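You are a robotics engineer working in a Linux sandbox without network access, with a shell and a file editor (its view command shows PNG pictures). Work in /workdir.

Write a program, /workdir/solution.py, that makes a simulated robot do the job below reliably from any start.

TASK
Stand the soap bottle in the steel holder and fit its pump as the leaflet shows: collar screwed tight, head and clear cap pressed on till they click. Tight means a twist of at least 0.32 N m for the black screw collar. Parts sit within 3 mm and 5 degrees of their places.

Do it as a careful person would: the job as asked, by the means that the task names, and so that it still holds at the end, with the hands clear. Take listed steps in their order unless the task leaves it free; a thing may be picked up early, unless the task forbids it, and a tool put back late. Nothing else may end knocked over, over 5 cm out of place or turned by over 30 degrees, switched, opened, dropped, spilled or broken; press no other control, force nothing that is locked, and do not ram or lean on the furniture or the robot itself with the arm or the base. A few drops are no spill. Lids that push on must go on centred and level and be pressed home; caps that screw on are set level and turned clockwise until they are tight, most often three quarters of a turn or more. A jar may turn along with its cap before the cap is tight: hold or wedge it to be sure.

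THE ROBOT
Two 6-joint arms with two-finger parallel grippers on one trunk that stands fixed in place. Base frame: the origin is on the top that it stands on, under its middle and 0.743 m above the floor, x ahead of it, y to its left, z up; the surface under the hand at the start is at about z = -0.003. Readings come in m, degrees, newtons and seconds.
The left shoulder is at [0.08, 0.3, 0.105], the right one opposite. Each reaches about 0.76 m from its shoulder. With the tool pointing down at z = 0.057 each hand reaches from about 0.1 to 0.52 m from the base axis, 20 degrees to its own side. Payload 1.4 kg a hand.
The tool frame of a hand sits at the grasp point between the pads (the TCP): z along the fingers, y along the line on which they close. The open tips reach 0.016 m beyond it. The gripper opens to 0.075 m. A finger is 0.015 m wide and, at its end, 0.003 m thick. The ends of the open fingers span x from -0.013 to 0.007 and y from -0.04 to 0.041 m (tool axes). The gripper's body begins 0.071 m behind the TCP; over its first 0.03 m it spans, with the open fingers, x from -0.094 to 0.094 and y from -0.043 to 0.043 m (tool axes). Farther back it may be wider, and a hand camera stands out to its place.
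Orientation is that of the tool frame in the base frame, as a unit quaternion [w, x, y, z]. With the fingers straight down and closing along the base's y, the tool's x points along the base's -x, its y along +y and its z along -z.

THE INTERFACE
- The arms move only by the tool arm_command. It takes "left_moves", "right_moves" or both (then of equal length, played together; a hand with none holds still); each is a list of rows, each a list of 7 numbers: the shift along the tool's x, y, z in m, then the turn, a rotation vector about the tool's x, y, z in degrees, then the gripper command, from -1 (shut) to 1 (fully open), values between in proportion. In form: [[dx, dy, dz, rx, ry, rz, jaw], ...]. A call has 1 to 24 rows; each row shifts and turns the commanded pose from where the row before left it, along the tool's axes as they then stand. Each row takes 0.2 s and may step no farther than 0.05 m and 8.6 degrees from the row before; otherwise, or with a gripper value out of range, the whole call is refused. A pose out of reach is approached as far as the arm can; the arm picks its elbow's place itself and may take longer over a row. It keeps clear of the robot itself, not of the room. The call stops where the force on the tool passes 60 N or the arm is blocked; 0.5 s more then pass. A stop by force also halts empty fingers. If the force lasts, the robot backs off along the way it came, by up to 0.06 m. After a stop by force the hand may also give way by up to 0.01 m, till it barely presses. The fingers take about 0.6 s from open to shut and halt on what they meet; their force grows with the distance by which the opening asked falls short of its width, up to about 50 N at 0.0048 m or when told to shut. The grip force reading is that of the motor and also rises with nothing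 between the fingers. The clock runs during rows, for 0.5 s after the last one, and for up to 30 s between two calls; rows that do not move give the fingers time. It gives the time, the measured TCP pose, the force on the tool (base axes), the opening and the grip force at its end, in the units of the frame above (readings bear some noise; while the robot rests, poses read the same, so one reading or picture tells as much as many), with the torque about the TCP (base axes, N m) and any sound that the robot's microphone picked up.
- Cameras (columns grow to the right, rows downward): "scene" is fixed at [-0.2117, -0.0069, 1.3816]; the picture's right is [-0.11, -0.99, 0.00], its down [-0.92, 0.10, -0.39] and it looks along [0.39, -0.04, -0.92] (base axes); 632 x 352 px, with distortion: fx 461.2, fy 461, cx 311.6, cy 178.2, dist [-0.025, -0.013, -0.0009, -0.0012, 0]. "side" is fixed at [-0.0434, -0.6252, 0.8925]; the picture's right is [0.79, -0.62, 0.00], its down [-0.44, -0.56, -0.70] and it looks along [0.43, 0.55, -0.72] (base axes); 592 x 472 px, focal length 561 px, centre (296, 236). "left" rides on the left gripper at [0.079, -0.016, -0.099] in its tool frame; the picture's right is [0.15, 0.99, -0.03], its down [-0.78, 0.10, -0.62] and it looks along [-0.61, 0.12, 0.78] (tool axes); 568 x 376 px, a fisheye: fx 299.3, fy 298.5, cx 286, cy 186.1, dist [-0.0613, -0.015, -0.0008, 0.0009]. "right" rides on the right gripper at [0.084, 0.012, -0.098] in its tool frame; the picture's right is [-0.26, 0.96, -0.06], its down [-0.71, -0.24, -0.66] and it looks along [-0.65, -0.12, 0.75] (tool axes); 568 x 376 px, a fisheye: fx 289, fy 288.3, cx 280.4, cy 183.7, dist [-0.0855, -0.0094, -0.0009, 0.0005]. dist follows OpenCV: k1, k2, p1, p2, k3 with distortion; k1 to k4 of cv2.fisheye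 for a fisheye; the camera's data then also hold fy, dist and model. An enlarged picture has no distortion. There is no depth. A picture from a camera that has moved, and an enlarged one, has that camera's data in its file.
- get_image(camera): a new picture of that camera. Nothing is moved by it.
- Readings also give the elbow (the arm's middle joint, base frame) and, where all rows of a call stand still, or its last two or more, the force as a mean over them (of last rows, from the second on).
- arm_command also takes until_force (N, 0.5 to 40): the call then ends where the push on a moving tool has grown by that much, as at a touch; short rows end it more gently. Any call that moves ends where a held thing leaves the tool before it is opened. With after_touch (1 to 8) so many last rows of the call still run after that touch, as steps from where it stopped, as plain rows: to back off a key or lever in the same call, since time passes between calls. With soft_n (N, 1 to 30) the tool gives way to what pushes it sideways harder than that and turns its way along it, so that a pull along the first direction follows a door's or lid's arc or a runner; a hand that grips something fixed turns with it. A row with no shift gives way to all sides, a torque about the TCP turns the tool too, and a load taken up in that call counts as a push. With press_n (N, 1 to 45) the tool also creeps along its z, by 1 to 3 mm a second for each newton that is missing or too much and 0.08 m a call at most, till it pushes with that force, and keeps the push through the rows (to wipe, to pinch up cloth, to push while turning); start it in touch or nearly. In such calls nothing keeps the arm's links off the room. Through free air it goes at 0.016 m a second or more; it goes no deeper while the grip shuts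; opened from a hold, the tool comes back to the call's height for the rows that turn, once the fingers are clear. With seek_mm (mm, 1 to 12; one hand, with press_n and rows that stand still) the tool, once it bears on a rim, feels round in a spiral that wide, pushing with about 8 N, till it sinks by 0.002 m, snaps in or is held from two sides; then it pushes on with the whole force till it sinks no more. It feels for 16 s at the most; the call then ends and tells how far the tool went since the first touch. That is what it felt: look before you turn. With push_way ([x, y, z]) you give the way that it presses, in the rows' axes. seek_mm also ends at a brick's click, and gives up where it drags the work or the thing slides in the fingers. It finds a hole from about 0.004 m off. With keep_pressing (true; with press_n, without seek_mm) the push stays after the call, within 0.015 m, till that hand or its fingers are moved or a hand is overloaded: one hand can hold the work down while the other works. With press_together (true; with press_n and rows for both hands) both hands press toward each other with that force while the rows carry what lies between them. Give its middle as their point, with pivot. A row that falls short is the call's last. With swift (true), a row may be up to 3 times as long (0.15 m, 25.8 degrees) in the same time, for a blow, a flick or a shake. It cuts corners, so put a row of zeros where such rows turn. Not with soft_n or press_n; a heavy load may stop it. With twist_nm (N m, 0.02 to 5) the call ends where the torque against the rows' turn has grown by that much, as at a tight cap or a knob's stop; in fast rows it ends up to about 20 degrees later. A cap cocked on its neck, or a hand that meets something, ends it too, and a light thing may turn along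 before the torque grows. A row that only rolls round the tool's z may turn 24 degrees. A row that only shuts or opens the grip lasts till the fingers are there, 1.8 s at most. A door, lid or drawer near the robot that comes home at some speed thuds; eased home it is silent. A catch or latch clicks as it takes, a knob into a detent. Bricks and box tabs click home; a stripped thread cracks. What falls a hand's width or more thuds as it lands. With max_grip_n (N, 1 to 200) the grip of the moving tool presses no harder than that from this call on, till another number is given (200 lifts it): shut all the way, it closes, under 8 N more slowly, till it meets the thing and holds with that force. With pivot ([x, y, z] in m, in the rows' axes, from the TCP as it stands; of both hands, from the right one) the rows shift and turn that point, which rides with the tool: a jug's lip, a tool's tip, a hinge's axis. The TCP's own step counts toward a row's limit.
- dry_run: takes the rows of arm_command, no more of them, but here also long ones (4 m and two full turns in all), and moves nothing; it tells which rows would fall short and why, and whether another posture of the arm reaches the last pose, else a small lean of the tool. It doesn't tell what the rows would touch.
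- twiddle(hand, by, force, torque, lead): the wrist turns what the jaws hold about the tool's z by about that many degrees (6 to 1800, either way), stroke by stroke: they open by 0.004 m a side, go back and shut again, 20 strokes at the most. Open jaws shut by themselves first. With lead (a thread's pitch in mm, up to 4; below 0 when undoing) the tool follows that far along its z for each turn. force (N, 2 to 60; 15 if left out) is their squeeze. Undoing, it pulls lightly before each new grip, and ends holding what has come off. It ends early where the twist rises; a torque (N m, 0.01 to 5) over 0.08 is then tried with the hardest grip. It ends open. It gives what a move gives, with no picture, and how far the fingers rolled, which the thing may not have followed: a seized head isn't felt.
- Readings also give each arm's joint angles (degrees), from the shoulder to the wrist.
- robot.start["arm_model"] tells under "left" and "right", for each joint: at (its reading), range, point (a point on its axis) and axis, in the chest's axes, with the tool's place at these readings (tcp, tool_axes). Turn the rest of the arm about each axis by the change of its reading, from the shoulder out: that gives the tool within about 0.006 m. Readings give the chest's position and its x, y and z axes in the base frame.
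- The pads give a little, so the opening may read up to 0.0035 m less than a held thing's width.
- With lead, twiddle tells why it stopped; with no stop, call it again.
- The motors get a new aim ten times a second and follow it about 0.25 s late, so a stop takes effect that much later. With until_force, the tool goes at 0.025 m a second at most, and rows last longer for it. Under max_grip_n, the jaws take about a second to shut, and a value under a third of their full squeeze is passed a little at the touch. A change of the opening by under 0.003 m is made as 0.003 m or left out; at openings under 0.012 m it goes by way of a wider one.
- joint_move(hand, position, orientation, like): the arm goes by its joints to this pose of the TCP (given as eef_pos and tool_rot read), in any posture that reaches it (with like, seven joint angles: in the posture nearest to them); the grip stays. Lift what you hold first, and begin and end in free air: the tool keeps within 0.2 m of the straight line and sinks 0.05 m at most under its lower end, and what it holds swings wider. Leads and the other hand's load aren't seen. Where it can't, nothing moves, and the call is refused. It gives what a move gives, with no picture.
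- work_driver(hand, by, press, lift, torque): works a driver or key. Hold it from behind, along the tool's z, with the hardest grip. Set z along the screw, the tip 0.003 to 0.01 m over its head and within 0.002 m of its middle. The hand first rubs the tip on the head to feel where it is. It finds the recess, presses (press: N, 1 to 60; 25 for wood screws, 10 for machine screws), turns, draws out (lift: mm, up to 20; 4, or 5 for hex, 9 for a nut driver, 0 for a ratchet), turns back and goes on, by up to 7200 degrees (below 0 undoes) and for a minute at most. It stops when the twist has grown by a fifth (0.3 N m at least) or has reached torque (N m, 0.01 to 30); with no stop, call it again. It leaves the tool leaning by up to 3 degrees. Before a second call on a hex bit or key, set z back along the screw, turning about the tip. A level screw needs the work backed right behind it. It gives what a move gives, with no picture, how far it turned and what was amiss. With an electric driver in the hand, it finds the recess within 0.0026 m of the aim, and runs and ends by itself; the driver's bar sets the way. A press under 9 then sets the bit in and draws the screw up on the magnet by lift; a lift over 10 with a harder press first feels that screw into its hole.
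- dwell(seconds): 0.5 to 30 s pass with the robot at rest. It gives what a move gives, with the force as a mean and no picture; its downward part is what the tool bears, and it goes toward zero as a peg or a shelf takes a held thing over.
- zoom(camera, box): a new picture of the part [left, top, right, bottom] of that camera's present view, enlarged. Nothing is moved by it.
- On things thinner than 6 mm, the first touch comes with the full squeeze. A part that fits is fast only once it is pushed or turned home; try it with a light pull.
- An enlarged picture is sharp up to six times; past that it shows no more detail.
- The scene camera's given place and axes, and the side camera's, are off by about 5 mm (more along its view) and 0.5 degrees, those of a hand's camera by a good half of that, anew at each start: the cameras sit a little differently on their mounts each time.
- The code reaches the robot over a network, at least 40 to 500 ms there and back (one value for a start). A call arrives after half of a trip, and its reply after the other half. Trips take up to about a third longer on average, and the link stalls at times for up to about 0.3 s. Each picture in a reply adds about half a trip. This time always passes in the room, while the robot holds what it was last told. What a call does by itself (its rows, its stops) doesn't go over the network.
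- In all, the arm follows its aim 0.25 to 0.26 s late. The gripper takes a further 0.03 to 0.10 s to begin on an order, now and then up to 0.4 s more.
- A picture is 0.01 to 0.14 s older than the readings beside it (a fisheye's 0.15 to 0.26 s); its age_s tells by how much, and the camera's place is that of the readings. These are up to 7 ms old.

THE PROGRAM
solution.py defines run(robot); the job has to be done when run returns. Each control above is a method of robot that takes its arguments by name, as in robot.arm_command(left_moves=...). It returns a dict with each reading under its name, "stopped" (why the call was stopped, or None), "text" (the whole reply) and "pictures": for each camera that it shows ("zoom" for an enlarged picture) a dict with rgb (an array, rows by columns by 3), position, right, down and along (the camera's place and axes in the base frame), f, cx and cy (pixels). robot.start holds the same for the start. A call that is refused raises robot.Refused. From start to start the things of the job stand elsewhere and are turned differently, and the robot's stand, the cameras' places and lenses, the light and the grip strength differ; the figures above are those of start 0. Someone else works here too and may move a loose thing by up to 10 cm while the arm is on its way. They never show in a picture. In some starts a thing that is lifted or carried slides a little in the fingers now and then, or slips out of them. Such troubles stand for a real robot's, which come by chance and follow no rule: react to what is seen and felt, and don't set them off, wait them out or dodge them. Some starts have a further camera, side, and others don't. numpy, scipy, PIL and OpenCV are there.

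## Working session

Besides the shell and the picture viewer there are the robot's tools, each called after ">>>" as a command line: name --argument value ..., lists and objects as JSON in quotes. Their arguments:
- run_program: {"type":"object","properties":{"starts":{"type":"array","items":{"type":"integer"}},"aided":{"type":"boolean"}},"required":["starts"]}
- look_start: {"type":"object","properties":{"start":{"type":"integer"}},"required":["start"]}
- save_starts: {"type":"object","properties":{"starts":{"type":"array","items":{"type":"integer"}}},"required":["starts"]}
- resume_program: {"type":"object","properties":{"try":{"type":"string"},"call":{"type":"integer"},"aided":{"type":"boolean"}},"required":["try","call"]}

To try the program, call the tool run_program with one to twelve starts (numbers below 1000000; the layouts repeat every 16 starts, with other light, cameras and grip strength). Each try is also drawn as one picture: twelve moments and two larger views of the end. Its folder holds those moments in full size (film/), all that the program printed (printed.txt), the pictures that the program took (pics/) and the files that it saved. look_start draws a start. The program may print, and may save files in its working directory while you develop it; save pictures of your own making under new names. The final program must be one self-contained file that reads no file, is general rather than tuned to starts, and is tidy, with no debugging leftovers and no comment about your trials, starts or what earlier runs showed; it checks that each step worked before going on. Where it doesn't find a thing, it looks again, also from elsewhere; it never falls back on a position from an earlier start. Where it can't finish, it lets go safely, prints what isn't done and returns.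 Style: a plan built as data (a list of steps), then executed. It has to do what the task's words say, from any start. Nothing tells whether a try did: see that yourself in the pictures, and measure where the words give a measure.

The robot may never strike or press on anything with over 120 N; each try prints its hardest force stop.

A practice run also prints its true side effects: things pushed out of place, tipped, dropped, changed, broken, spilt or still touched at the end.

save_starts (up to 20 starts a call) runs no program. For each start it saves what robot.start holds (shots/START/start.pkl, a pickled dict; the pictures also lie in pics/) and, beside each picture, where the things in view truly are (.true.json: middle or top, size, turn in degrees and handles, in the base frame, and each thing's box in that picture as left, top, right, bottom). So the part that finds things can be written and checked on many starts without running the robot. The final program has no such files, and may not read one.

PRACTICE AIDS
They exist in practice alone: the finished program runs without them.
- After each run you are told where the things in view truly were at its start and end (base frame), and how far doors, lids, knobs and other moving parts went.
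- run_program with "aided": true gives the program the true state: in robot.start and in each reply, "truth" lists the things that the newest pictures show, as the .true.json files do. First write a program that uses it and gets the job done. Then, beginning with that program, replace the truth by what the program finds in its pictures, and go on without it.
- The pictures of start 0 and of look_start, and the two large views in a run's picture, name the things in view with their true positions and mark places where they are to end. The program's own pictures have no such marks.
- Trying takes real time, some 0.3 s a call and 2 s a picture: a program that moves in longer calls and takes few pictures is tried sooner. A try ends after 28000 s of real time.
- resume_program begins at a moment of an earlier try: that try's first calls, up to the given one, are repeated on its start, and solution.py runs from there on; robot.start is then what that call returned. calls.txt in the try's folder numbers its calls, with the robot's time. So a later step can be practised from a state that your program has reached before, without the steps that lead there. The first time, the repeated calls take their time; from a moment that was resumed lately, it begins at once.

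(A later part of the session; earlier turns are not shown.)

```bash
cd /workdir && cp -r src data/src_run059 && cat src/00_head.py src/10_geom.py src/30_view.py src/40_shape.py src/50_fit.py
```

```text
"""Stands the soap bottle in the steel holder and fits pump, collar, head and clear cap."""
import contextlib
import functools
import heapq
import itertools
import math
from collections import namedtuple

import cv2
import numpy as np
from numpy.linalg import inv, norm
from scipy.spatial import ConvexHull
from scipy.spatial.transform import Rotation

MM = 0.001
DEG = math.pi / 180
UP = np.array([0.0, 0.0, 1.0])


class Setback(Exception):
    """A step did not work; it may be tried again."""
# ---------------------------------------------------------------- poses (4 x 4 matrices)

def turn(vector):
    """The pose that turns by a rotation vector."""
    result = np.eye(4)
    result[:3, :3] = cv2.Rodrigues(np.array(vector, float))[0]
    return result


def shift(x=0.0, y=0.0, z=0.0):
    result = np.eye(4)
    result[:3, 3] = x, y, z
    return result


def turn_x(angle):
    return turn([angle, 0, 0])


def turn_y(angle):
    return turn([0, angle, 0])


def turn_z(angle):
    return turn([0, 0, angle])


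def scaled(factor):
    return np.diag([factor, factor, factor, 1.0])


def place(pose):
    return pose[:3, 3].copy()


def axis(pose, index=2):
    return pose[:3, index].copy()


def at(point, pose):
    """The orientation of a pose, put at a point."""
    result = pose.copy()
    result[:3, 3] = point
    return result


def apply(pose, points):
    return np.asarray(points) @ pose[:3, :3].T + pose[:3, 3]


def from_steps(steps):
    """The pose for three shifts and a rotation vector."""
    return at(steps[:3], turn(steps[3:6]))


def to_steps(pose):
    return np.r_[pose[:3, 3], Rotation.from_matrix(pose[:3, :3]).as_rotvec()]


def doubts(distance, angle):
    """Spreads for the six steps of a pose, from mm and degrees."""
    return [distance * MM] * 3 + [angle * DEG] * 3


def about(point, rotation):
    """A rotation carried out about a point."""
    return shift(*point) @ rotation @ shift(*-np.asarray(point))


def unit(vectors):
    return vectors / (norm(vectors, axis=-1, keepdims=True) + 1e-12)


def angle_between(a, b):
    return math.atan2(norm(np.cross(a, b)), np.dot(a, b))


def align(a, b):
    """The smallest rotation that takes direction a to direction b."""
    normal = np.cross(a, b)
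    if norm(normal) < 1e-9:
        normal = np.cross(a, np.roll(a, 1) + [0.1, 0.2, 0.4])
    return turn(unit(normal) * angle_between(a, b))


def heading(vector):
    return math.atan2(vector[1], vector[0])


def wrap(angle, period=2 * math.pi):
    return (angle + period / 2) % period - period / 2


def straight(start, end, step, step_angle=6 * DEG):
    """Poses along the straight way from start (left out) to end."""
    rotation = to_steps(inv(start) @ end)[3:]
    way = place(end) - place(start)
    count = int(max(norm(way) / step, norm(rotation) / step_angle)) + 1
    return [at(place(start) + way * part, start @ turn(rotation * part))
            for part in np.arange(1, count + 1) / count]


def hand_pose(point, facing, lean=0.0, roll=0.0):
    """A tool pose: fingers down, then leant so that they point toward the heading `facing`."""
    return at(point, turn_z(facing) @ turn_y(math.pi - lean) @ turn_z(roll))
# ---------------------------------------------------------------- pictures

def camera_pose(picture):
    pose = shift(*picture["position"])
    axes = np.array([picture["right"], picture["down"], picture["along"]]).T
    pose[:3, :3] = Rotation.from_matrix(axes).as_matrix()
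    return pose


def lens_pixels(lens, points):
    """The pixels of points that are given in a camera's own frame."""
    points = np.asarray(points)
    across = norm(points[..., :2], axis=-1) + 1e-12
    if lens.get("model") == "fisheye":
        radius = np.arctan2(across, points[..., 2])
        radius = radius * np.polyval([*lens["dist"][::-1], 1], np.minimum(radius, 1.3) ** 2)
    else:
        radius = across / np.maximum(points[..., 2], 1e-3)
        if "dist" in lens:
            radius = radius * np.polyval([*lens["dist"][1::-1], 1], np.minimum(radius, 1.0) ** 2)
    focal = [lens["f"], lens.get("fy", lens["f"])]
    return points[..., :2] * (radius / across)[..., None] * focal + [lens["cx"], lens["cy"]]


def zoom_on(robot, name, lens, pose, point, radius):
    """An enlarged picture that holds a ball about a point."""
    middle = apply(inv(pose), point)
    right = unit(np.cross([0, 1, 0], middle))
    down = unit(np.cross(middle, right))
    pixels = lens_pixels(lens, middle + radius * np.array([right, -right, down, -down]))
    size = np.array(lens["rgb"].shape[1::-1])
    low = np.clip(pixels.min(0), 0, size - 30)
    high = np.clip(pixels.max(0), low + 30, size)
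    return robot.zoom(camera=name, box=[*low.tolist(), *high.tolist()])["pictures"]["zoom"]


class View:
    """A picture with the pose of its camera, and the edges in it."""

    DIRECTIONS = 12

    def __init__(self, picture, pose, riders=(), fixtures=()):
        """Riders move with the camera and fixtures don't; both hide things, each with a margin."""
        self.lens, self.pose, self.rgb = picture, pose, picture["rgb"]
        self.riders, self.fixtures, self.maps = list(riders), list(fixtures), {}
        self.size = np.array(self.rgb.shape[1::-1])
        self.tones = np.log(self.rgb.astype(np.float32) + np.float32(0.15 * self.rgb.mean() + 4))
        self.smooth = cv2.GaussianBlur(self.tones, (0, 0), 0.9)
        self.ground_tone = np.median(self.tones[::4, ::4], axis=(0, 1))
        self.open = np.ones(self.rgb.shape[:2], np.float32)

    def blank(self, bodies, margin):
        """Leaves what the bodies cover out of later searches; of flat ones, just their rims."""
        for body in bodies:
            for corners in body.shape.corners:
                if apply(inv(self.pose) @ body.frame, corners)[:, 2].min() < 0.02:
                    continue
                pixels = np.clip(self.pixels(apply(body.frame, corners)), -9000, 9000)
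                outline = cv2.convexHull(pixels.astype(np.int32))
                cv2.polylines(self.open, [outline, np.int32(pixels[-4:])], True, 0, 2 * margin + 1)
                if np.ptp(corners[:, 2]) > np.ptp(corners[:, 0]) / 15:
                    cv2.fillConvexPoly(self.open, outline, 0)
        self.maps = {}

    def leave_out(self, body):
        self.blank([body], 2)
        self.fixtures.append((body, -0.5 * MM))

    def screens(self, pose):
        """What hides things from the camera at that pose."""
        return self.fixtures + [(Body(body.shape, pose @ body.frame), margin)
                                for body, margin in self.riders]

    def pixels(self, points):
        return lens_pixels(self.lens, apply(inv(self.pose), points))

    def holds(self, pixels, border=3):
        return np.all((pixels >= border) & (pixels < self.size - 1 - border), axis=-1)

    def tone(self, points):
        """The middling colour at some points, in logarithms."""
        return np.median(sample(self.smooth, [self.pixels(points)])[0], axis=0)

    def rays(self, pixels):
        """The directions of the pixels of an enlarged picture."""
        flat = (np.asarray(pixels) - [self.lens["cx"], self.lens["cy"]]) / self.lens["f"]
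        return unit(flat @ self.pose[:3, :2].T + self.pose[:3, 2])

    def on_level(self, pixels, height):
        rays, eye = self.rays(pixels), place(self.pose)
        return eye + rays * (height - eye[2]) / rays[..., 2:]

    def magnification(self, point):
        """Pixels to the metre at a point."""
        return self.lens["f"] / max(apply(inv(self.pose), point)[2], 0.02)

    def nearest_edges(self, pixels, normals, reach):
        """For each pixel, how far along its normal the likeliest edge lies, and how clear it is."""
        steps = np.arange(-int(reach) - 2, int(reach) + 3)
        along = normals[:, ::-1] * [1, -1]
        profiles = np.mean([sample(self.smooth, (pixels + side * along)[:, None]
                                   + steps[:, None] * normals[:, None])
                            for side in (-3, -1, 1, 3)], axis=0)
        slope = norm(profiles[:, 2:] - profiles[:, :-2], axis=2)
        before, here, after = slope[:, :-2], slope[:, 1:-1], slope[:, 2:]
        peak = 0.5 * (before - after) / np.minimum(before - 2 * here + after, -1e-6)
        offsets = steps[2:-2] + np.clip(peak, -0.5, 0.5)
        clear = here ** 2 / (here ** 2 + 0.03 ** 2) * ((here >= before) & (here >= after))
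        best = np.arange(len(pixels)), np.argmax(clear * np.exp(-(offsets / reach) ** 2), axis=1)
        return offsets[best], clear[best] * self.holds(pixels)

    def edge_maps(self, shrink):
        """For each direction, where the shrunk picture has a thin edge across it (0 to 255)."""
        if shrink not in self.maps:
            direction, clear = thin_edges(*steepest(shrunk(self.tones, shrink)))
            self.maps[shrink], full = [], 255 * shrunk(self.open, shrink)
            for index in range(self.DIRECTIONS):
                off = wrap(direction - index * math.pi / self.DIRECTIONS, math.pi)
                facing = cv2.GaussianBlur(clear * np.exp(-(off / (20 * DEG)) ** 2), (0, 0), 0.9)
                self.maps[shrink].append(np.uint8(np.minimum(2.3 * facing, 1) * full + 0.5))
        return self.maps[shrink]

    def patches(self, colour, shrink):
        """A shrunk picture whose sum over a patch is the length of that part of its border where
        the inside is nearer to a colour than the outside."""
        if (colour, shrink) not in self.maps:
            vivid = np.float32(self.ground_tone + 2.6 * np.array(colour) - 0.9 * np.mean(colour))
            unlike = np.sqrt(sum((cv2.GaussianBlur(shrunk(self.tones[..., band], shrink), (0, 0), 1.0)
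                                  - vivid[band]) ** 2 for band in range(3)))
            dx, dy = (cv2.Scharr(unlike, -1, *order, scale=1 / 32) for order in ((1, 0), (0, 1)))
            weight = shrunk(self.open, shrink) / np.sqrt(dx * dx + dy * dy + 0.02 ** 2)
            self.maps[colour, shrink] = np.gradient(dx * weight, axis=1) + np.gradient(dy * weight, axis=0)
        return self.maps[colour, shrink]


def sample(image, pixels):
    """An image's values at a grid of pixels."""
    return cv2.remap(image, np.asarray(pixels, np.float32), None, cv2.INTER_LINEAR,
                     borderMode=cv2.BORDER_REPLICATE)


def shrunk(image, shrink):
    if shrink == 1:
        return image
    return cv2.resize(image, None, fx=1 / shrink, fy=1 / shrink, interpolation=cv2.INTER_AREA)


def steepest(tones):
    """At each pixel, the direction in which the colour changes most, and how steeply it does."""
    xx = yy = xy = 0
    for band in range(3):
        smooth = cv2.GaussianBlur(tones[..., band], (0, 0), 0.7)
        dx, dy = (cv2.Scharr(smooth, -1, *order, scale=1 / 16) for order in ((1, 0), (0, 1)))
        xx, yy, xy = xx + dx * dx, yy + dy * dy, xy + dx * dy
    return 0.5 * np.arctan2(2 * xy, xx - yy), np.sqrt(xx + yy)


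def thin_edges(direction, slope):
    """That direction, and how clearly each pixel lies on the crest of a sharp change (0 to 1)."""
    rows, columns = np.indices(slope.shape, np.float32, sparse=True)

    def across(step):
        return cv2.remap(slope, columns + step * np.cos(direction), rows + step * np.sin(direction),
                         cv2.INTER_LINEAR, borderMode=cv2.BORDER_REPLICATE)
    sharp = np.maximum(slope - np.minimum(across(2.5), across(-2.5)), 0) ** 2
    return direction, (slope >= np.maximum(across(1), across(-1))) * sharp / (sharp + 0.04 ** 2)
# ---------------------------------------------------------------- shapes (measures in mm)

Body = namedtuple("Body", "shape frame")  # the frame is a pose that may also scale
POST = np.array([-34.0, 43.5, 108.7])  # the top of the post on its board
LEAFLET_FACE = turn_x(54.3 * DEG)


def ring(radius, height, count=32):
    angles = (np.arange(count) + 0.5) * 2 * math.pi / count
    return np.c_[radius * np.cos(angles), radius * np.sin(angles), np.full(count, height)]


def oblong(half_x, half_y, height):
    return np.array([[1, 1, 1], [-1, 1, 1], [-1, -1, 1], [1, -1, 1]]) * [half_x, half_y, height]


def block(xs, ys, zs):
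    return np.array(list(itertools.product(xs, ys, zs)), float)


class Shape:
    """Convex solids that hide and collide, and the edges that show in a picture."""

    def __init__(self, opaque=True, berth=0.0):
        """The berth is the extra room that the shape wants round it when it moves."""
        self.opaque, self.berth = opaque, berth * MM
        self.points, self.tangents = np.zeros((0, 3)), np.zeros((0, 3))
        self.walls, self.solids, self.corners = [], [], []

    def solid(self, *corners):
        corners = np.vstack(corners) * MM
        self.corners.append(corners)
        self.solids.append(np.unique(ConvexHull(corners).equations.round(7), axis=0))
        return self

    def edge(self, points, tangents):
        self.points = np.vstack([self.points, points * MM])
        self.tangents = np.vstack([self.tangents, unit(tangents + 0 * points)])
        return self

    def line(self, start, end, count):
        way = np.subtract(end, start)
        return self.edge(start + np.outer((np.arange(count) + 0.5) / count, way), way)

    def loop(self, corners, count):
        for start, end in zip(corners, np.roll(corners, 1, axis=0)):
            self.line(start, end, count)
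        return self

    def circle(self, radius, height):
        points = ring(radius, height, 48 if radius > 6 else 24)
        return self.edge(points, np.cross(UP, points))

    def lathe(self, *profile):
        """A convex turned body through (radius, height) pairs."""
        for point in profile:
            self.circle(*point)
        self.walls += [np.array(pair) * MM for pair in zip(profile, profile[1:])
                       if abs(pair[1][1] - pair[0][1]) > 3]
        return self.solid(*[ring(*point) for point in profile])

    def outline(self, eye):
        """Points and tangents of all edges, with the outlines of round walls as an eye sees them."""
        points, tangents = [self.points], [self.tangents]
        distance = math.hypot(*eye[:2])
        for wall, side in itertools.product(self.walls, (1, -1)):
            if distance > 1.2 * wall[0, 0]:
                angle = heading(eye) + side * math.acos(wall[0, 0] / distance)
                start, end = wall[:, [0, 0, 1]] * [math.cos(angle), math.sin(angle), 1]
                count = 14 if norm(end - start) > 12 * MM else 6
                points.append(start + np.outer((np.arange(count) + 0.5) / count, end - start))
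                tangents.append(np.tile(unit(end - start), (count, 1)))
        return np.vstack(points), np.vstack(tangents)

    def hides(self, points, eye, margin):
        """Which points lie behind a solid that is grown by the margin; a clear one hides only its own back."""
        hidden = np.zeros(len(points), bool)
        for planes in self.solids:
            here = points @ planes[:, :3].T + planes[:, 3] - margin
            there = planes[:, :3] @ eye + planes[:, 3] - margin
            cut = here / (here - there + 1e-15)
            enters = np.where(here > 0, np.where(there > 0, 2, cut), 0).max(axis=1)
            leaves = np.where((here <= 0) & (there > 0), cut, 1).min(axis=1)
            hidden |= (enters < leaves) & (self.opaque or np.abs(here.max(axis=1)) < 0.4 * MM)
        return hidden

    def middle(self):
        corners = np.vstack(self.corners)
        return (corners.min(axis=0) + corners.max(axis=0)) / 2

    def radius(self):
        return norm(np.vstack(self.corners) - self.middle, axis=1).max()

    def skin(self):
        """Points spread over the surface, corners first."""
        shares = np.array([(a, b, 12 - a - b) for a in range(13) for b in range(13 - a)]) / 12
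        points = np.vstack(self.corners + [(shares @ corners[ConvexHull(corners).simplices])
                                           .reshape(-1, 3) for corners in self.corners])
        kept, spacing = [], 7 * MM + 1.2 * self.berth
        while len(points):
            kept.append(points[0])
            points = points[norm(points - points[0], axis=1) > spacing]
        return np.array(kept)

    def gaps(self, points):
        """About how far each point lies outside the solids."""
        return np.min([(points @ planes[:, :3].T + planes[:, 3]).max(axis=1)
                       for planes in self.solids], axis=0)


def joined(bodies):
    """One shape for bodies that stand on the axis of the first."""
    whole = Shape()
    for shape, frame in bodies:
        pose = inv(bodies[0].frame) @ frame
        whole.edge(apply(pose, shape.points) / MM, shape.tangents @ pose[:3, :3].T)
        whole.walls += [wall + [0, pose[2, 3]] for wall in shape.walls]
        for corners in shape.corners:
            whole.solid(apply(pose, corners) / MM)
    return whole


def holder_shape():
    shape = Shape().lathe((53, 4.5), (53, 30.5), (51.5, 32)).solid(ring(50, 0), ring(50, 5))
    return shape.loop(oblong(24.8, 24.8, 32), 14)


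def bottle_shape():
    shape = Shape().solid(*[oblong(*sides, z) for z in (1, 85) for sides in ((22, 18.6), (18.6, 22))],
                          oblong(20, 18, 87), oblong(18, 20, 87))
    for side in range(4):
        def face(*points, side=side):
            return apply(turn_z(side * 90 * DEG), points)
        for y in (18.6, -18.6):
            shape.line(*face((22, y, 5), (22, y, 82)), 12)
        for x, z in ((22, 85), (20, 87), (22, 1.5)):
            shape.line(*face((x, -17, z), (x, 17, z)), 8)
        shape.loop(face((22.1, -16, 29.8), (22.1, 16, 29.8), (22.1, 16, 78.2), (22.1, -16, 78.2)), 10)
    return shape.lathe((14.3, 87), (14.3, 106)).circle(11.5, 106)


def pump_shape():
    shape = Shape().lathe((2.2, -96), (2.2, -34)).lathe((3.6, -34), (11, -27), (11, 0))
    shape.lathe((14.5, 0), (14.5, 2.4)).lathe((8.65, 3.7), (8.65, 23.8), (7.45, 25))
    return shape.lathe((3.85, 26), (3.85, 39.5), (2.85, 40.5))


def collar_shape():
    shape = Shape().lathe((18.7, 0.3), (18.7, 17), (17.5, 18.4)).circle(15, 0.3)
    return shape.lathe((15.95, 19.3), (15.95, 25.05), (15, 26)).circle(9.4, 26)


def head_shape():
    shape = Shape().lathe((8.87, 0), (10.05, 1.15), (10.05, 19.85), (8.87, 21)).circle(5.35, 0)
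    shape.solid(block((0, 14.35), (-3.8, 3.8), (14.3, 19.35)))
    nozzle, mouth = (oblong(*sides)[:, [2, 0, 1]] + [0, 0, 16.83]
                     for sides in ((3.8, 2.5, 14.35), (2.35, 1.4, 14.75)))
    for corner in nozzle:
        shape.line(corner - [0.5, 0, 0], corner - [4.3, 0, 0], 4)
    return shape.loop(nozzle, 4).loop(mouth, 5)


def cap_shape():
    shape = Shape(opaque=False).lathe((18.75, 0.2), (18.75, 49.7)).circle(16.35, 47.1)
    shape.walls.append(np.array([[16.35, 1], [16.35, 47]]) * MM)
    return shape


def board_shape():
    shape = Shape().solid(oblong(72.25, 86.75, 0), oblong(72.25, 86.75, 7.6))
    return shape.loop(oblong(72.25, 86.75, 7.6), 30).loop(oblong(72.25, 86.75, 0), 15)


def rack_shape():
    """The board with the post in which the pump waits."""
    top, foot = (oblong(21, 21, z) + [*POST[:2], 0] for z in (POST[2], 7.6))
    shape = board_shape().solid(top, foot).loop(top, 20)
    for corners in zip(top, foot):
        shape.line(*corners, 20)
    return shape


def leaflet_shape():
    """The leaflet on its wedge, at its largest; the edges are those near its left front corner."""
    side = np.array([[0, 0, 0], [0, 210, 292]])
    shape = Shape().solid(side, side + [460, 0, 0], [[0, 210, 0], [460, 210, 0]])
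    shape.line(side[0], [170, 0, 0], 40).line(side[0], 130 * unit(side[1]), 40)
    return shape.loop(apply(LEAFLET_FACE, oblong(50.25, 63.25, 0.4) + [59.75, 69.5, 0]), 12)


def finger_shape():
    """One finger in the tool's frame, its pad at y = 0."""
    tip, waist = block((-5, 7), (0, 2.8), (16,)), block((-28, 7), (0.8, 7.6), (-12,))
    shape = Shape(berth=1).solid(tip, waist).solid(waist, block((-75, 7), (3, 25), (-55, -70)))
    return shape.solid(block((-110, -70), (3, 22), (-52, -70)))


def finger_edges():
    """The edges of an open finger that its hand's camera sees against the background."""
    shape = Shape().line((7, 3.14, 13), (7, 7.02, -9), 12).line((7, 9.98, -18), (7.1, 23.2, -50), 20)
    shape.line((4, 0.1, 15.1), (-3, 0.1, 15.1), 8).line((-6.6, -0.2, 12), (-31.3, 0.9, -15), 20)
    return shape.line((6.1, 0.3, 16), (6.1, 1.9, 16), 4)


def both_fingers(shape, tool, opening):
    return [Body(shape, tool @ np.diag([1, side, 1, 1]) @ shift(y=opening / 2)) for side in (1, -1)]


def hand_shape(mount):
    """The gripper's body, its motor and its camera, in the tool's frame."""
    camera = apply(mount, block((-13, 13), (-13, 13), (-36, -4)) * MM) / MM
    shape = Shape(berth=5).solid(block((-98, 7), (-47, 47), (-70, -98)))
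    shape.solid(ring(30, -90, 10) - [44, 0, 0], ring(30, -200, 10) - [44, 0, 0])
    return shape.solid(camera, block((-15,), (-7, 7), (-106, -128)))


def link_shapes():
    """Upper arm, forearm and wrist, each in the frame of the joint before it."""
    def hub(x, z, radius, half):
        return np.vstack([ring(radius, y, 8)[:, [0, 2, 1]] + [x, 0, z] for y in (-half, half)])
    upper = Shape(berth=10).solid(hub(0, 0, 36, 48)).solid(hub(0, 0, 30, 30), hub(0, 264, 30, 30))
    fore = Shape(berth=10).solid(hub(0, 0, 36, 48), hub(40, 60, 32, 34))
    wrist = Shape(berth=10).solid(hub(0, 0, 34, 38), ring(32, 100, 8) + [68, 0, 0],
                                  ring(32, 30, 8) + [68, 0, 0])
    return upper, fore.solid(hub(40, 60, 28, 26), hub(245, 60, 30, 30)), wrist


def stand_shape(bases):
    """The robot's fixed parts: the mast in the middle and the arms' feet."""
    shape = Shape().solid(ring(56, -10, 12), ring(56, 60, 12))
    shape.solid(ring(42, 60, 8), ring(42, 130, 8)).solid(ring(24, 130, 8), ring(24, 600, 8) - [100, 0, 0])
    shape.solid(block((-185, -90), (-58, 58), (690, 790)))
    for base in bases:
        foot = np.r_[base[:2], 0] / MM
        shape.solid(oblong(42, 108, -10) + foot, oblong(42, 108, 24) + foot)
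        shape.solid(ring(42, 24, 10) + foot, ring(42, 80, 10) + foot)
    return shape


def fence_shape(bases):
    """Where the arms don't go: walls stand behind the table and left of it, and the robot guards its feet."""
    shape = Shape().solid(block((690, 900), (-900, 900), (0, 900)))
    for base in bases:
        foot = np.r_[base[:2], 0] / MM
        shape.solid(ring(64, 24, 8) + foot, ring(64, 135, 8) + foot)
        shape.solid(oblong(46, 116, -10) + foot, oblong(46, 116, 36) + foot, oblong(30, 112, 58) + foot)
    return shape.solid(block((-900, 900), (540, 900), (0, 900)))
# ---------------------------------------------------------------- laying shapes over pictures

# score: the share of edge points that are borne out; scores: the same by view and body;
# support: how far their number stands out from what chance would give
Match = namedtuple("Match", "values score scores support")


def visible_edges(body, eye, bodies, screens=()):
    """The edge points of a body, and their tangents, that neither bodies nor screens hide."""
    points, tangents = body.shape.outline(apply(inv(body.frame), eye))
    covers = [(other, -0.15 * MM) for other in bodies] + list(screens)
    for other, margin in covers:
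        back = inv(other.frame)
        shown = ~other.shape.hides(apply(back @ body.frame, points), apply(back, eye), margin)
        points, tangents = points[shown], tangents[shown]
    return points, tangents


def edge_pixels(lens, frame, points, tangents):
    """Pixels and picture normals of edge points; the frame leads into the camera's."""
    pixels = lens_pixels(lens, apply(frame, points))
    along = unit(lens_pixels(lens, apply(frame, points + 1e-5 * tangents)) - pixels)
    return pixels, along[:, ::-1] * [1, -1]


def fit(views, arrange, spread, reaches=(8, 5, 3, 2), start=None):
    """Finds the values for which bodies' edges lie best on those of the pictures.

    arrange(values) gives the views' camera poses and the bodies. The values are expected to
    lie within `spread` of zero. Each round looks for edges within its reach, in pixels.
    """
    spread = np.asarray(spread, float)
    values = np.zeros(len(spread)) if start is None else np.array(start, float)
    for number, reach in enumerate((*reaches, None)):
        cameras, bodies = arrange(values)
        if number % 3 == 0:
            edges = {(v, b): visible_edges(body, place(cameras[v]), bodies, view.screens(cameras[v]))
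                     for v, view in enumerate(views) for b, body in enumerate(bodies)}
        varied = [arrange(values + 1e-3 * step) for step in np.diag(spread)] if reach else []
        rows, tally = [], np.zeros((len(views), len(bodies), 2))
        for (v, b), (points, tangents) in edges.items():
            view, frame = views[v], inv(cameras[v]) @ bodies[b].frame
            pixels, normals = edge_pixels(view.lens, frame, points, tangents)
            shown = view.holds(pixels)
            if shown.sum() < 4:
                continue
            points, pixels, normals = points[shown], pixels[shown], normals[shown]
            offsets, clear = view.nearest_edges(pixels, normals, reach or 3)
            seen = apply(frame, points)
            blur = math.hypot(1.1, 0.2 * MM * view.lens["f"] / np.median(norm(seen, axis=1)))
            tally[v, b] = np.sum(clear * np.exp(-(offsets / blur) ** 2)), len(points)
            if reach:
                moved = lens_pixels(view.lens, seen[:, None] + 1e-6 * np.eye(3)) - pixels[:, None]
                slopes = np.einsum("nij,nj->ni", moved, normals) / 1e-6
                changes = np.array([(inv(c[v]) @ o[b].frame - frame)[:3].ravel() for c, o in varied])
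                levers = slopes[:, :, None] * np.c_[points, np.ones(len(points))][:, None]
                rows.append(np.c_[levers.reshape(-1, 12) @ changes.T / 1e-3, offsets,
                                  clear / (4 * blur ** 2 + reach ** 2)])
        if rows:
            table = np.vstack(rows)
            slopes, offsets, trust = table[:, :-2], table[:, -2], table[:, -1]
            step = np.zeros(len(spread))
            for _ in range(5):
                weights = trust / (1 + ((slopes @ step - offsets) / (0.35 * reach)) ** 2)
                step = np.linalg.solve(slopes.T * weights @ slopes + np.eye(len(spread)),
                                       slopes.T @ (weights * offsets) - values / spread)
            values = values + step * spread
    met, count = tally[..., 0], tally[..., 1]
    return Match(values, met.sum() / (count.sum() + 10), met / (count + 10),
                 np.sum(met - 0.33 * count) / math.sqrt(count.sum() + 10))


def edge_scores(view, bodies, span, shrink, screened=True):
    """How well bodies' edges meet a picture's, for each shift within a span of shrunk pixels."""
    maps, window = view.edge_maps(shrink), (2 * span + 1, 2 * span + 1)
    screens = view.screens(view.pose) if screened else []
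    found = [edge_pixels(view.lens, inv(view.pose) @ body.frame,
                         *visible_edges(body, place(view.pose), bodies, screens)) for body in bodies]
    pixels, normals = (np.vstack(part) for part in zip(*found))
    directions = np.round(np.arctan2(normals[:, 1], normals[:, 0]) / math.pi * len(maps)) % len(maps)
    cells = np.c_[directions, (pixels + 0.5) / shrink][view.holds(pixels)].astype(int)
    cells = set(map(tuple, cells.tolist()))
    return sum((cv2.getRectSubPix(maps[direction], window, cell) for direction, *cell in cells),
               np.zeros(window, np.float32)) / 255 / (len(cells) + 10)


def outline_scores(view, body, colour, span, shrink):
    """The same for its outline: along what share of it the inside is nearer to the colour."""
    hull = cv2.convexHull(np.float32(view.pixels(apply(body.frame, body.shape.points)) / shrink))[:, 0]
    low = hull.min(axis=0)
    size = np.minimum(hull.max(axis=0) - low, 200).astype(int) + 2
    stencil = cv2.fillConvexPoly(np.zeros(size[::-1], np.float32), np.int32((hull - low) * 16), 1, 8, 4)
    window = cv2.warpAffine(view.patches(colour, shrink), np.c_[np.eye(2), span + 0.5 - low],
                            size + 2 * span)
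    return cv2.matchTemplate(window, stencil, cv2.TM_CCORR) / cv2.arcLength(hull, True)


def summit(scores, shrink):
    """The best of such scores and its shift in pixels, small shifts being favoured a little."""
    away = np.linspace(-1, 1, len(scores)) ** 2
    _, best, _, where = cv2.minMaxLoc(scores * (1 - 0.04 * (away + away[:, None])))
    return best, (np.array(where) - len(scores) // 2) * shrink


def slide(view, bodies, point, reach):
    """The shift across the line of sight, within a reach, that best lays bodies near a point on a picture."""
    scale = view.magnification(point)
    shrink = max(2, round(reach * scale / 30))
    _, moved = summit(edge_scores(view, bodies, int(reach * scale / shrink) + 1, shrink), shrink)
    return view.pose[:3, :2] @ moved / scale
```

```bash
cd /workdir && cat src/55_arm.py src/60_things.py
```

```text
# ---------------------------------------------------------------- arms

class Chain:
    """Kinematics of one arm. Joints: base, shoulder, elbow, wrist pitch, wrist swing, roll."""

    SHOULDER, UPPER, FORE, FORE_RISE, WRIST = 0.02, 0.264, 0.245, 0.06, 0.074
    TOOL = shift(0.1663, 0, -0.044) @ turn_y(90 * DEG)
    LOW = np.array([-145, -55, -68, -87, -87, -117]) * DEG
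    HIGH = np.array([145, 118, 85, 87, 87, 117]) * DEG
    RAISED = np.array([0, -32, -4, 83, 0, 0]) * DEG

    def __init__(self, start, name):
        points = np.array(start["arm_model"][name]["point"]) + start["chest position"]
        self.base = np.r_[points[0, :2], points[1, 2]]

    def frames(self, q):
        """The poses of shoulder, elbow, wrist, hand and tool."""
        shoulder = at(self.base, turn_z(q[0])) @ at([self.SHOULDER, 0, 0], turn_y(q[1]))
        elbow = shoulder @ at([0, 0, self.UPPER], turn_y(q[2]))
        wrist = elbow @ at([self.FORE, 0, self.FORE_RISE], turn_y(q[3]))
        hand = wrist @ at([self.WRIST, 0, 0], turn_z(q[4]))
        return shoulder, elbow, wrist, hand, hand @ turn_x(q[5]) @ self.TOOL

    def tool(self, q):
        return self.frames(q)[-1]

    def joints(self, tool):
        """The joint angles for a tool pose, limits aside, or None if it is too far."""
        hand = tool @ inv(self.TOOL)
        reach = place(hand) - self.base
        base = heading(reach)
        local = turn_z(-base) @ hand
        swing = math.asin(np.clip(local[1, 0], -1, 1))
        pitch = wrap(math.atan2(-local[2, 0], local[0, 0]) - 1) + 1
        rolled = turn_z(-swing) @ turn_y(-pitch) @ local
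        x = math.hypot(*reach[:2]) - self.SHOULDER - self.WRIST * math.cos(pitch)
        z = reach[2] + self.WRIST * math.sin(pitch)
        fore = math.hypot(self.FORE, self.FORE_RISE)
        cosine = (x * x + z * z - self.UPPER ** 2 - fore ** 2) / (2 * self.UPPER * fore)
        if abs(cosine) > 1:
            return None
        bend = math.acos(cosine)
        shoulder = math.atan2(x, z) - math.atan2(fore * math.sin(bend), self.UPPER + fore * cosine)
        elbow = bend - math.atan2(self.FORE, self.FORE_RISE)
        return np.array([base, shoulder, elbow, pitch - shoulder - elbow, swing,
                         math.atan2(rolled[2, 1], rolled[1, 1])])


class Arm:
    """One arm, moved by true tool poses: the joints' offsets and friction are allowed for."""

    SLACK = np.array([0.3, 0.6, 0.45, 0.47, 0.5, 0.5]) * DEG  # how far a joint trails its aim
    STIFFNESS = np.array([80, 80, 80, 10, 10, 10])  # N m for each radian that it trails
    STRAIN = 23 * DEG  # how far a joint may trail before the arm counts as blocked
    WIDEST = 0.075
    ROWS = 24

    def __init__(self, robot, name):
        self.robot, self.name = robot, name
        self.chain = Chain(robot.start, name)
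        eye = robot.start["pictures"]["scene"]["position"]
        swing = 40 if name == "left" else np.interp(eye[1], (-0.35, -0.15), (-90, -40))
        self.parked = Chain.RAISED + [swing * DEG, 0, 0, 0, 0, 0]  # out of the scene camera's way
        self.offset = np.zeros(6)  # true joint angles less their readings
        self.drift = np.eye(4)  # what the offsets leave over, about the present posture
        self.mishaps = []  # postures in which the present step went wrong
        self.width = self.WIDEST
        self.load = None  # the thing in the fingers
        self.hold = None  # its pose in the tool's frame
        self.source = None  # and the pose that it was taken from
        self.note(robot.start)
        self.aim = self.q.copy()
        self.lens = robot.start["pictures"][name]
        self.mount = inv(self.chain.tool(self.q)) @ camera_pose(self.lens)
        self.links, self.hand, self.finger = link_shapes(), hand_shape(self.mount), finger_shape()

    def note(self, reply):
        """Takes over the readings of a reply."""
        read = shift(*reply[self.name + "_eef_pos"])
        read[:3, :3] = Rotation.from_quat(np.roll(reply[self.name + "_tool_rot"], -1)).as_matrix()
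        self.q = self.chain.joints(read)
        self.opening = reply[self.name + "_opening"]
        self.force = np.array(reply[self.name + "_wrist_force"])
        self.torque = np.array(reply[self.name + "_ft_torque"])
        self.clicked = "snap" in (reply.get("heard") or "")
        if self.clicked and self.load:
            self.load.clicked = self.load.stuck = True

    @property
    def tool(self):
        return self.tool_at(self.q)

    def tool_at(self, q):
        return self.drift @ self.chain.tool(q + self.offset)

    def bodies(self, q, opening):
        """Upper arm, forearm, wrist, hand and the two fingers."""
        frames = [self.drift @ frame for frame in self.chain.frames(q + self.offset)]
        return [*map(Body, self.links, frames), Body(self.hand, frames[-1]),
                *both_fingers(self.finger, frames[-1], opening)]

    def bearing(self, point):
        return heading(point - self.chain.base)

    def joints(self, tool, margin=1.0 * DEG):
        """The joint readings at a true tool pose, or None if it is out of reach."""
        q = self.chain.joints(inv(self.drift) @ tool)
        if q is None:
            return None
        q -= self.offset
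        return q if np.all((q > Chain.LOW + margin) & (q < Chain.HIGH - margin)) else None

    def needed(self, tool):
        q = self.joints(tool, 0.0)
        if q is None:
            raise Setback(f"the {self.name} hand can't reach that far")
        return q

    def distrust(self, q):
        """How much has gone wrong about a posture: 1 for each mishap right there."""
        return sum(max(1 - norm(q - other) / (30 * DEG), 0) for other in self.mishaps)

    @property
    def away(self):
        """Whether the arm is anywhere but parked."""
        return np.abs(self.parked - self.q).max() > 3 * DEG

    @property
    def gripping(self):
        """Whether something keeps the fingers from closing as far as they are told."""
        return self.opening > self.width + 4 * MM

    def rows(self, aims):
        """Joint aims as the argument of a call."""
        jaw = float(np.clip(2 * self.width / self.WIDEST - 1, -1, 1))
        poses = [self.chain.tool(q) for q in (self.aim, *aims)]
        steps = [to_steps(inv(a) @ b) for a, b in zip(poses, poses[1:])]
        return {self.name + "_moves": [[*step[:3].round(6).tolist(), *(step[3:] / DEG).round(4).tolist(), jaw]
                                       for step in steps]}

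    def play(self, aims, free=True, **options):
        """Moves through joint aims. `free`: they end with nothing pushing on the hand.

        A soft load may seem to leave the fingers as it gives; if it is still there, the move goes on.
        """
        aims, alarms = np.clip(aims, Chain.LOW, Chain.HIGH), 0
        while len(aims):
            aims = np.vstack([self.spaced(start, end, 1.38) for start, end in zip([self.aim, *aims], aims)])
            batch = aims[:self.ROWS]
            reply = self.robot.arm_command(**self.rows(batch), **options)
            self.note(reply)
            stop = reply["stopped"] or "out of reach" * ("out of reach" in reply["text"])
            self.aim = self.q.copy() if stop else batch[-1]
            aims = aims[np.argmin(norm(batch - self.q, axis=1)) if stop else self.ROWS:]
            alarms += bool(stop)
            if self.load and not self.gripping:
                raise Setback(f"the {self.load.name} is not in the fingers")
            if stop and ("left the tool" not in stop or alarms > 4):
                raise Setback(f"the {self.name} arm: {stop}")
        if free:
            self.aim = self.q + np.clip(self.aim - self.q, -1.2 * self.SLACK, 1.2 * self.SLACK)

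    def follow(self, path, free=True):
        """Moves through joint readings, each joint aimed ahead by its slack."""
        aims, lead, last = [], self.aim - self.q, self.q
        for q in path:
            lead = np.clip(lead + 3 * (q - last), -0.85 * self.SLACK, 0.85 * self.SLACK)
            aims.append(q + lead)
            last = q
        self.play(aims, free)

    def spaced(self, start, end, pace=1.0):
        """Joint readings from start (left out) to end, a row apart at the given share of full pace."""
        poses = [self.chain.tool(q) for q in np.linspace(start, end, 7)]
        steps = np.array([to_steps(inv(a) @ b) for a, b in zip(poses, poses[1:])])
        rows = max(norm(steps[:, :3], axis=1).max() / 0.034, norm(steps[:, 3:], axis=1).max() / 0.1)
        return np.linspace(start, end, int(6 * rows / pace) + 2)[1:]

    def line(self, tool, step=6 * MM, free=True):
        """Moves straight to a true tool pose, by a step a row."""
        self.follow([self.needed(pose) for pose in straight(self.tool, tool, step, 4 * DEG)], free)

    def above(self, tool, height):
        """The pose that high over a tool pose, leant outward only as far as it must be."""
        goal = shift(z=height) @ tool
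        sideways = np.cross(unit((place(goal) - self.chain.base) * [1, 1, 0]), UP)
        leant = (about(place(goal), turn(sideways * lean * DEG)) @ goal for lean in range(0, 40, 2))
        return next((pose for pose in leant if self.joints(pose) is not None), goal)

    def rise(self, height):
        self.line(self.above(self.tool, height))

    def settle(self, tool, point=(0, 0, 0), within=0.6 * MM, tries=10):
        """Nudges the joints till a point of the tool is where the pose `tool` puts it."""
        goal = self.needed(tool)
        eager = np.full(6, 0.55)
        for nudges in range(tries):
            miss = (apply(tool, point) - apply(self.tool, point)) * [1, 1, 0.5]
            if norm(miss) < within and norm(to_steps(inv(self.tool) @ tool)[3:]) < 0.8 * DEG:
                break
            if nudges > 1 and norm(miss) > 7 * MM:
                raise Setback(f"something is in the way of the {self.name} hand")
            before, error = self.q, goal - self.q
            wanted = np.abs(error) > np.array([0.04, 0.06, 0.06, 0.08, 0.1, 0.25]) * DEG
            self.play([self.q + wanted * (error + np.sign(error) * eager * self.SLACK)])
            stuck = wanted & ((self.q - before) * np.sign(error) < 0.3 * np.abs(error))
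            passed = wanted & ((goal - self.q) * np.sign(error) < -0.05 * DEG)
            eager = np.clip(eager + 0.2 * stuck - 0.2 * passed, 0.3, 1.6)

    def give(self, q, point):
        """How far each joint trails its aim for each newton with which a point of the hand bears down."""
        local = apply(inv(self.tool_at(q)), point)
        drops = [point[2] - apply(self.tool_at(q + nudge), local)[2] for nudge in 1e-5 * np.eye(6)]
        return np.divide(drops, 1e-5 * self.STIFFNESS)

    def strength(self, q, point):
        """The hardest push that may be asked there: neither a joint nor the hand may trail too far."""
        give = self.give(q, point)
        return self.STRAIN / max(np.abs(give).max(), 2.4 * give ** 2 @ self.STIFFNESS)

    def push(self, point, force):
        """Bears down on a point, more and more, up to about a force or till something clicks.

        Where the hand twists under the load, it is steered back.
        """
        start, give, twist = self.tool, self.give(self.q, point), 0.0
        most = min(1.3 * force, self.strength(self.q, point))
        while most > 12 and "fall short" in self.robot.dry_run(**self.rows([self.q + most * give]))["text"]:
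            most *= 0.9
        for asked in np.linspace(0, most, int(most / 5) + 2)[1:]:
            twist += 0.7 * to_steps(self.tool @ inv(start))[5]
            q = self.joints(about(point, turn_z(-np.clip(twist, -6 * DEG, 6 * DEG))) @ start, -math.pi)
            try:
                self.play([q + (asked - less) * give for less in (2.5, 0, 0)], free=False)
            except Setback:
                if self.clicked or asked < 12:
                    break
                return self.push(point, 0.65 * asked)
            if self.clicked or self.force[2] > force + 4:
                break
        return self.clicked

    def relax(self):
        """Takes the force out of the joints where they stand."""
        for _ in range(2):
            self.play(self.spaced(self.aim, self.q, 0.5), free=False)

    def grip(self, width, force=200):
        self.width = min(width, self.WIDEST)
        if abs(self.width - self.opening) > MM:
            self.play([self.aim], max_grip_n=force)

    def view(self, point, radius):
        """An enlarged picture of a ball about a point."""
        camera = self.tool @ self.mount
        fingers = both_fingers(self.finger, inv(self.mount), self.opening)
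        return View(zoom_on(self.robot, self.name, self.lens, camera, point, radius), camera,
                    [(finger, 0.8 * MM) for finger in fingers])
# ---------------------------------------------------------------- the things of the job

# How a part is taken: at which heights on its axis, how wide it is there, from which sides while it
# stands and while it lies, with what force at most, and how far it is lifted.
Grip = namedtuple("Grip", "heights width standing lying force lift")
# How it goes on its base: the heights of its origin at which it is lined up, at which it comes to rest
# and at which it is home; the turns that it may have, the push before it is let go, the hand's most lean.
Seat = namedtuple("Seat", "base stops rest home period push lean")

ALL_ROUND, SQUARE, ENDS, SIDES = range(0, 360, 10), range(0, 360, 90), (0, 180), (90, 270)
GRIPS = {  # grips after the first serve to get a part out of a corner
    "bottle": [Grip((60, 72), 44.2, SQUARE, ENDS, 35, 45)],
    "pump": [Grip((17.5,), 17.3, ALL_ROUND, ENDS, 35, 112), Grip((-10, -20), 22, (), ENDS, 35, 40)],
    "collar": [Grip((12.5,), 37.4, ALL_ROUND, ENDS, 200, 55), Grip((13,), 26, (), SIDES, 20, 40)],
    "head": [Grip((12.5,), 20.1, (*range(-20, 21, 10), *range(160, 201, 10)), SQUARE, 200, 40)],
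    "cap": [Grip((34,), 37.5, ALL_ROUND, ENDS, 6, 55), Grip((25,), 50, (), SIDES, 6, 40)],
}
SEATS = {
    "bottle": Seat("holder", (52, 36), 10.5, 10.5, 90, 4, 80),
    "pump": Seat("bottle", (218, 143), 106, 106, 10, 4, 80),
    "collar": Seat("pump", (55, 6), -5, -13, 10, 3, 45),
    "head": Seat("pump", (60, 43.5), 38.5, 28, 90, 48, 36),
    "cap": Seat("collar", (78, 65, 30), 20, 18.2, 10, 4, 80),
}


def rests(tilts, step, spins=(0,), period=360):
    """Orientations: spun about the own axis, then tilted, then turned about the vertical by steps."""
    return [turn_z(yaw * DEG) @ turn_y(tilt * DEG) @ turn_z(spin * DEG)
            for tilt in tilts for yaw in np.arange(0, period, step) for spin in spins]


class Thing:
    """A thing on the table: its shape, its colour, the ways it can rest, and where it is."""

    def __init__(self, name, shape, colour, rough_rests, fine_rests, rare_rests=()):
        """The colour is told from the table's, in logarithms. Rare rests show only from nearby."""
        self.name, self.shape, self.colour = name, shape, colour
        self.rough_rests, self.fine_rests, self.rare_rests = rough_rests, fine_rests, list(rare_rests)
        self.grip, self.seat = GRIPS.get(name, [None])[0], SEATS.get(name)
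        self.stands = any(axis(rest)[2] > 0.9 for rest in fine_rests)
        self.pose, self.size = None, np.eye(4)
        self.not_at = []  # places at which it seemed to be from afar, but isn't
        self.clicked = False
        self.stuck = False  # pushed on so hard that pulling at it would lift the bottle

    def body(self, pose=None):
        return Body(self.shape, (self.pose if pose is None else pose) @ self.size)

    def on_axis(self, height, pose=None):
        return apply(self.body(pose).frame, [0, 0, height * MM])

    def middle(self, pose=None):
        return self.on_axis(self.shape.middle[2] / MM, pose)

    def heights(self, pose=None):
        """Those of its lowest and highest point."""
        heights = apply(self.body(pose).frame, np.vstack(self.shape.corners))[:, 2]
        return heights.min(), heights.max()

    @property
    def top(self):
        return self.on_axis(np.vstack(self.shape.corners)[:, 2].max() / MM)

    @property
    def width(self):
        """Where it is gripped."""
        return self.grip.width * MM * self.size[0, 0]

    @property
    def tilt(self):
        return angle_between(axis(self.pose), UP)


def all_things():
    """In the order in which they are looked for."""
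    blue, white, black = (-0.7, -0.48, -0.18), (0.17, 0.24, 0.37), (-1.15, -1.03, -0.84)
    steel, brown, glass = (-0.11, -0.02, 0.14), (-0.6, -0.92, -1.3), (-0.3, -0.14, 0.03)
    toward_robot = [turn_z(yaw * DEG) for yaw in range(-160, -20, 4)]
    upright, overturned = rests([0], 360), rests([180], 360)
    return {thing.name: thing for thing in (
        Thing("leaflet", leaflet_shape(), white, toward_robot, toward_robot),
        Thing("holder", holder_shape(), steel, rests([0], 30, period=90), rests([0], 7.5, period=90)),
        Thing("rack", rack_shape(), blue, rests([0], 6), rests([0], 4)),
        Thing("board", board_shape(), blue, rests([0], 6, period=180), rests([0], 4, period=180)),
        Thing("bottle", bottle_shape(), brown, rests([0], 15, period=90) + rests([90], 15),
              rests([0], 10, period=90) + rests([13], 45, range(0, 90, 15)) + rests([90], 7.5)),
        Thing("pump", pump_shape(), white, rests([83], 10), rests([83], 5), upright),
        Thing("collar", collar_shape(), black, upright + rests([90], 72),
              upright + rests([13], 45) + rests([90], 15), overturned),
        Thing("head", head_shape(), white, rests([0], 90) + rests([90], 72, [90]),
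              rests([0], 15) + rests([90], 20, (60, 120, 180, 240, 300)) + rests([72], 20),
              rests([180], 15)),
        Thing("cap", cap_shape(), glass, upright + rests([90], 15, period=180),
              upright + rests([90], 7.5, period=180), rests([80], 15)))}


def sweep(view, thing, poses, radius, detail, by_colour=0.4):
    """Slides a thing from each pose over a picture, staying level: a (score, pose) for each."""
    scale = view.magnification(np.mean([thing.middle(pose) for pose in poses], axis=0))
    shrink = max(1, round(np.ptp(thing.shape.points, axis=0).max() * scale / detail))
    span, found = int(radius * scale / shrink) + 1, []
    for pose in poses:
        body = thing.body(pose)
        scores = edge_scores(view, [body], span, shrink, screened=radius < 0.023)
        if by_colour:
            scores += by_colour * outline_scores(view, body, thing.colour, span, shrink)
        score, moved = summit(scores, shrink)
        middle = apply(body.frame, thing.shape.points.mean(axis=0))
        found.append((score, shift(*view.on_level(view.pixels(middle) + moved, middle[2]) - middle) @ pose))
    return found


def best_first(found):
    return sorted(found, key=lambda entry: -entry[0])


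def distinct(found, distance, angle):
    """Those of some (score, pose) that lie so many mm or degrees from all earlier ones."""
    kept = []
    for score, pose in found:
        if all(norm(to_steps(inv(pose) @ other) / doubts(distance, angle)) > 1 for other in kept):
            kept.append(pose)
            yield score, pose


def search(view, thing, spots, radius, possible):
    """Looks for a thing within a radius of spots on the ground: possible (score, pose), best first."""
    def laid(spots, rests):
        rests = [shift(z=-thing.heights(rest)[0]) @ at(-thing.middle(rest) * [1, 1, 0], rest) for rest in rests]
        return [shift(*spot) @ rest for spot in spots for rest in rests]
    detail, most = {"cap": (40, 16), "leaflet": (28, 16)}.get(thing.name, (28, 8))
    places, found = [], []
    for _, pose in best_first(sweep(view, thing, laid(spots, thing.rough_rests), radius, detail)):
        spot = np.r_[thing.middle(pose)[:2], spots[0][2]]
        if len(places) < most and all(norm(spot - other) > 0.025 for other in places) and possible(pose):
            places.append(spot)
    for spot in places:
        tried = []
        for rough, pose in best_first(sweep(view, thing, laid([spot], thing.fine_rests), 0.02, 50))[:3]:
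            fine, pose = refine(view, thing, pose, 1 + min(thing.shape.radius // 0.04, 3))
            tried.append(((rough + fine) / 2, pose))
        found.append(best_first(tried)[0])
    return list(distinct((entry for entry in best_first(found) if possible(entry[1])), 30, 20))


def refine(view, thing, pose, shrink):
    """Lays a thing's shape closely over a picture: its score and pose."""
    middle, flat = thing.middle(pose), thing.shape.radius > 0.075

    def moved(values):
        return about(middle, from_steps(values)) @ pose

    def arrange(values):
        size = np.diag([*1 + values[6] + values[7:], 1 + values[6], 1])
        return [view.pose], [thing.body(moved(values) @ size)]
    tilt, stretch = (0.3 * DEG, 0.015) if flat else (4 * DEG, 1e-4)
    match = fit([view], arrange, [4 * MM, 4 * MM, 3 * MM, tilt, tilt, 6 * DEG, 0.02, stretch, stretch],
                (2 + 2 * shrink, 2 + 2 * shrink, 2 + shrink, 2 + shrink, 3, 2, 2))
    return match.score, moved(match.values)
```

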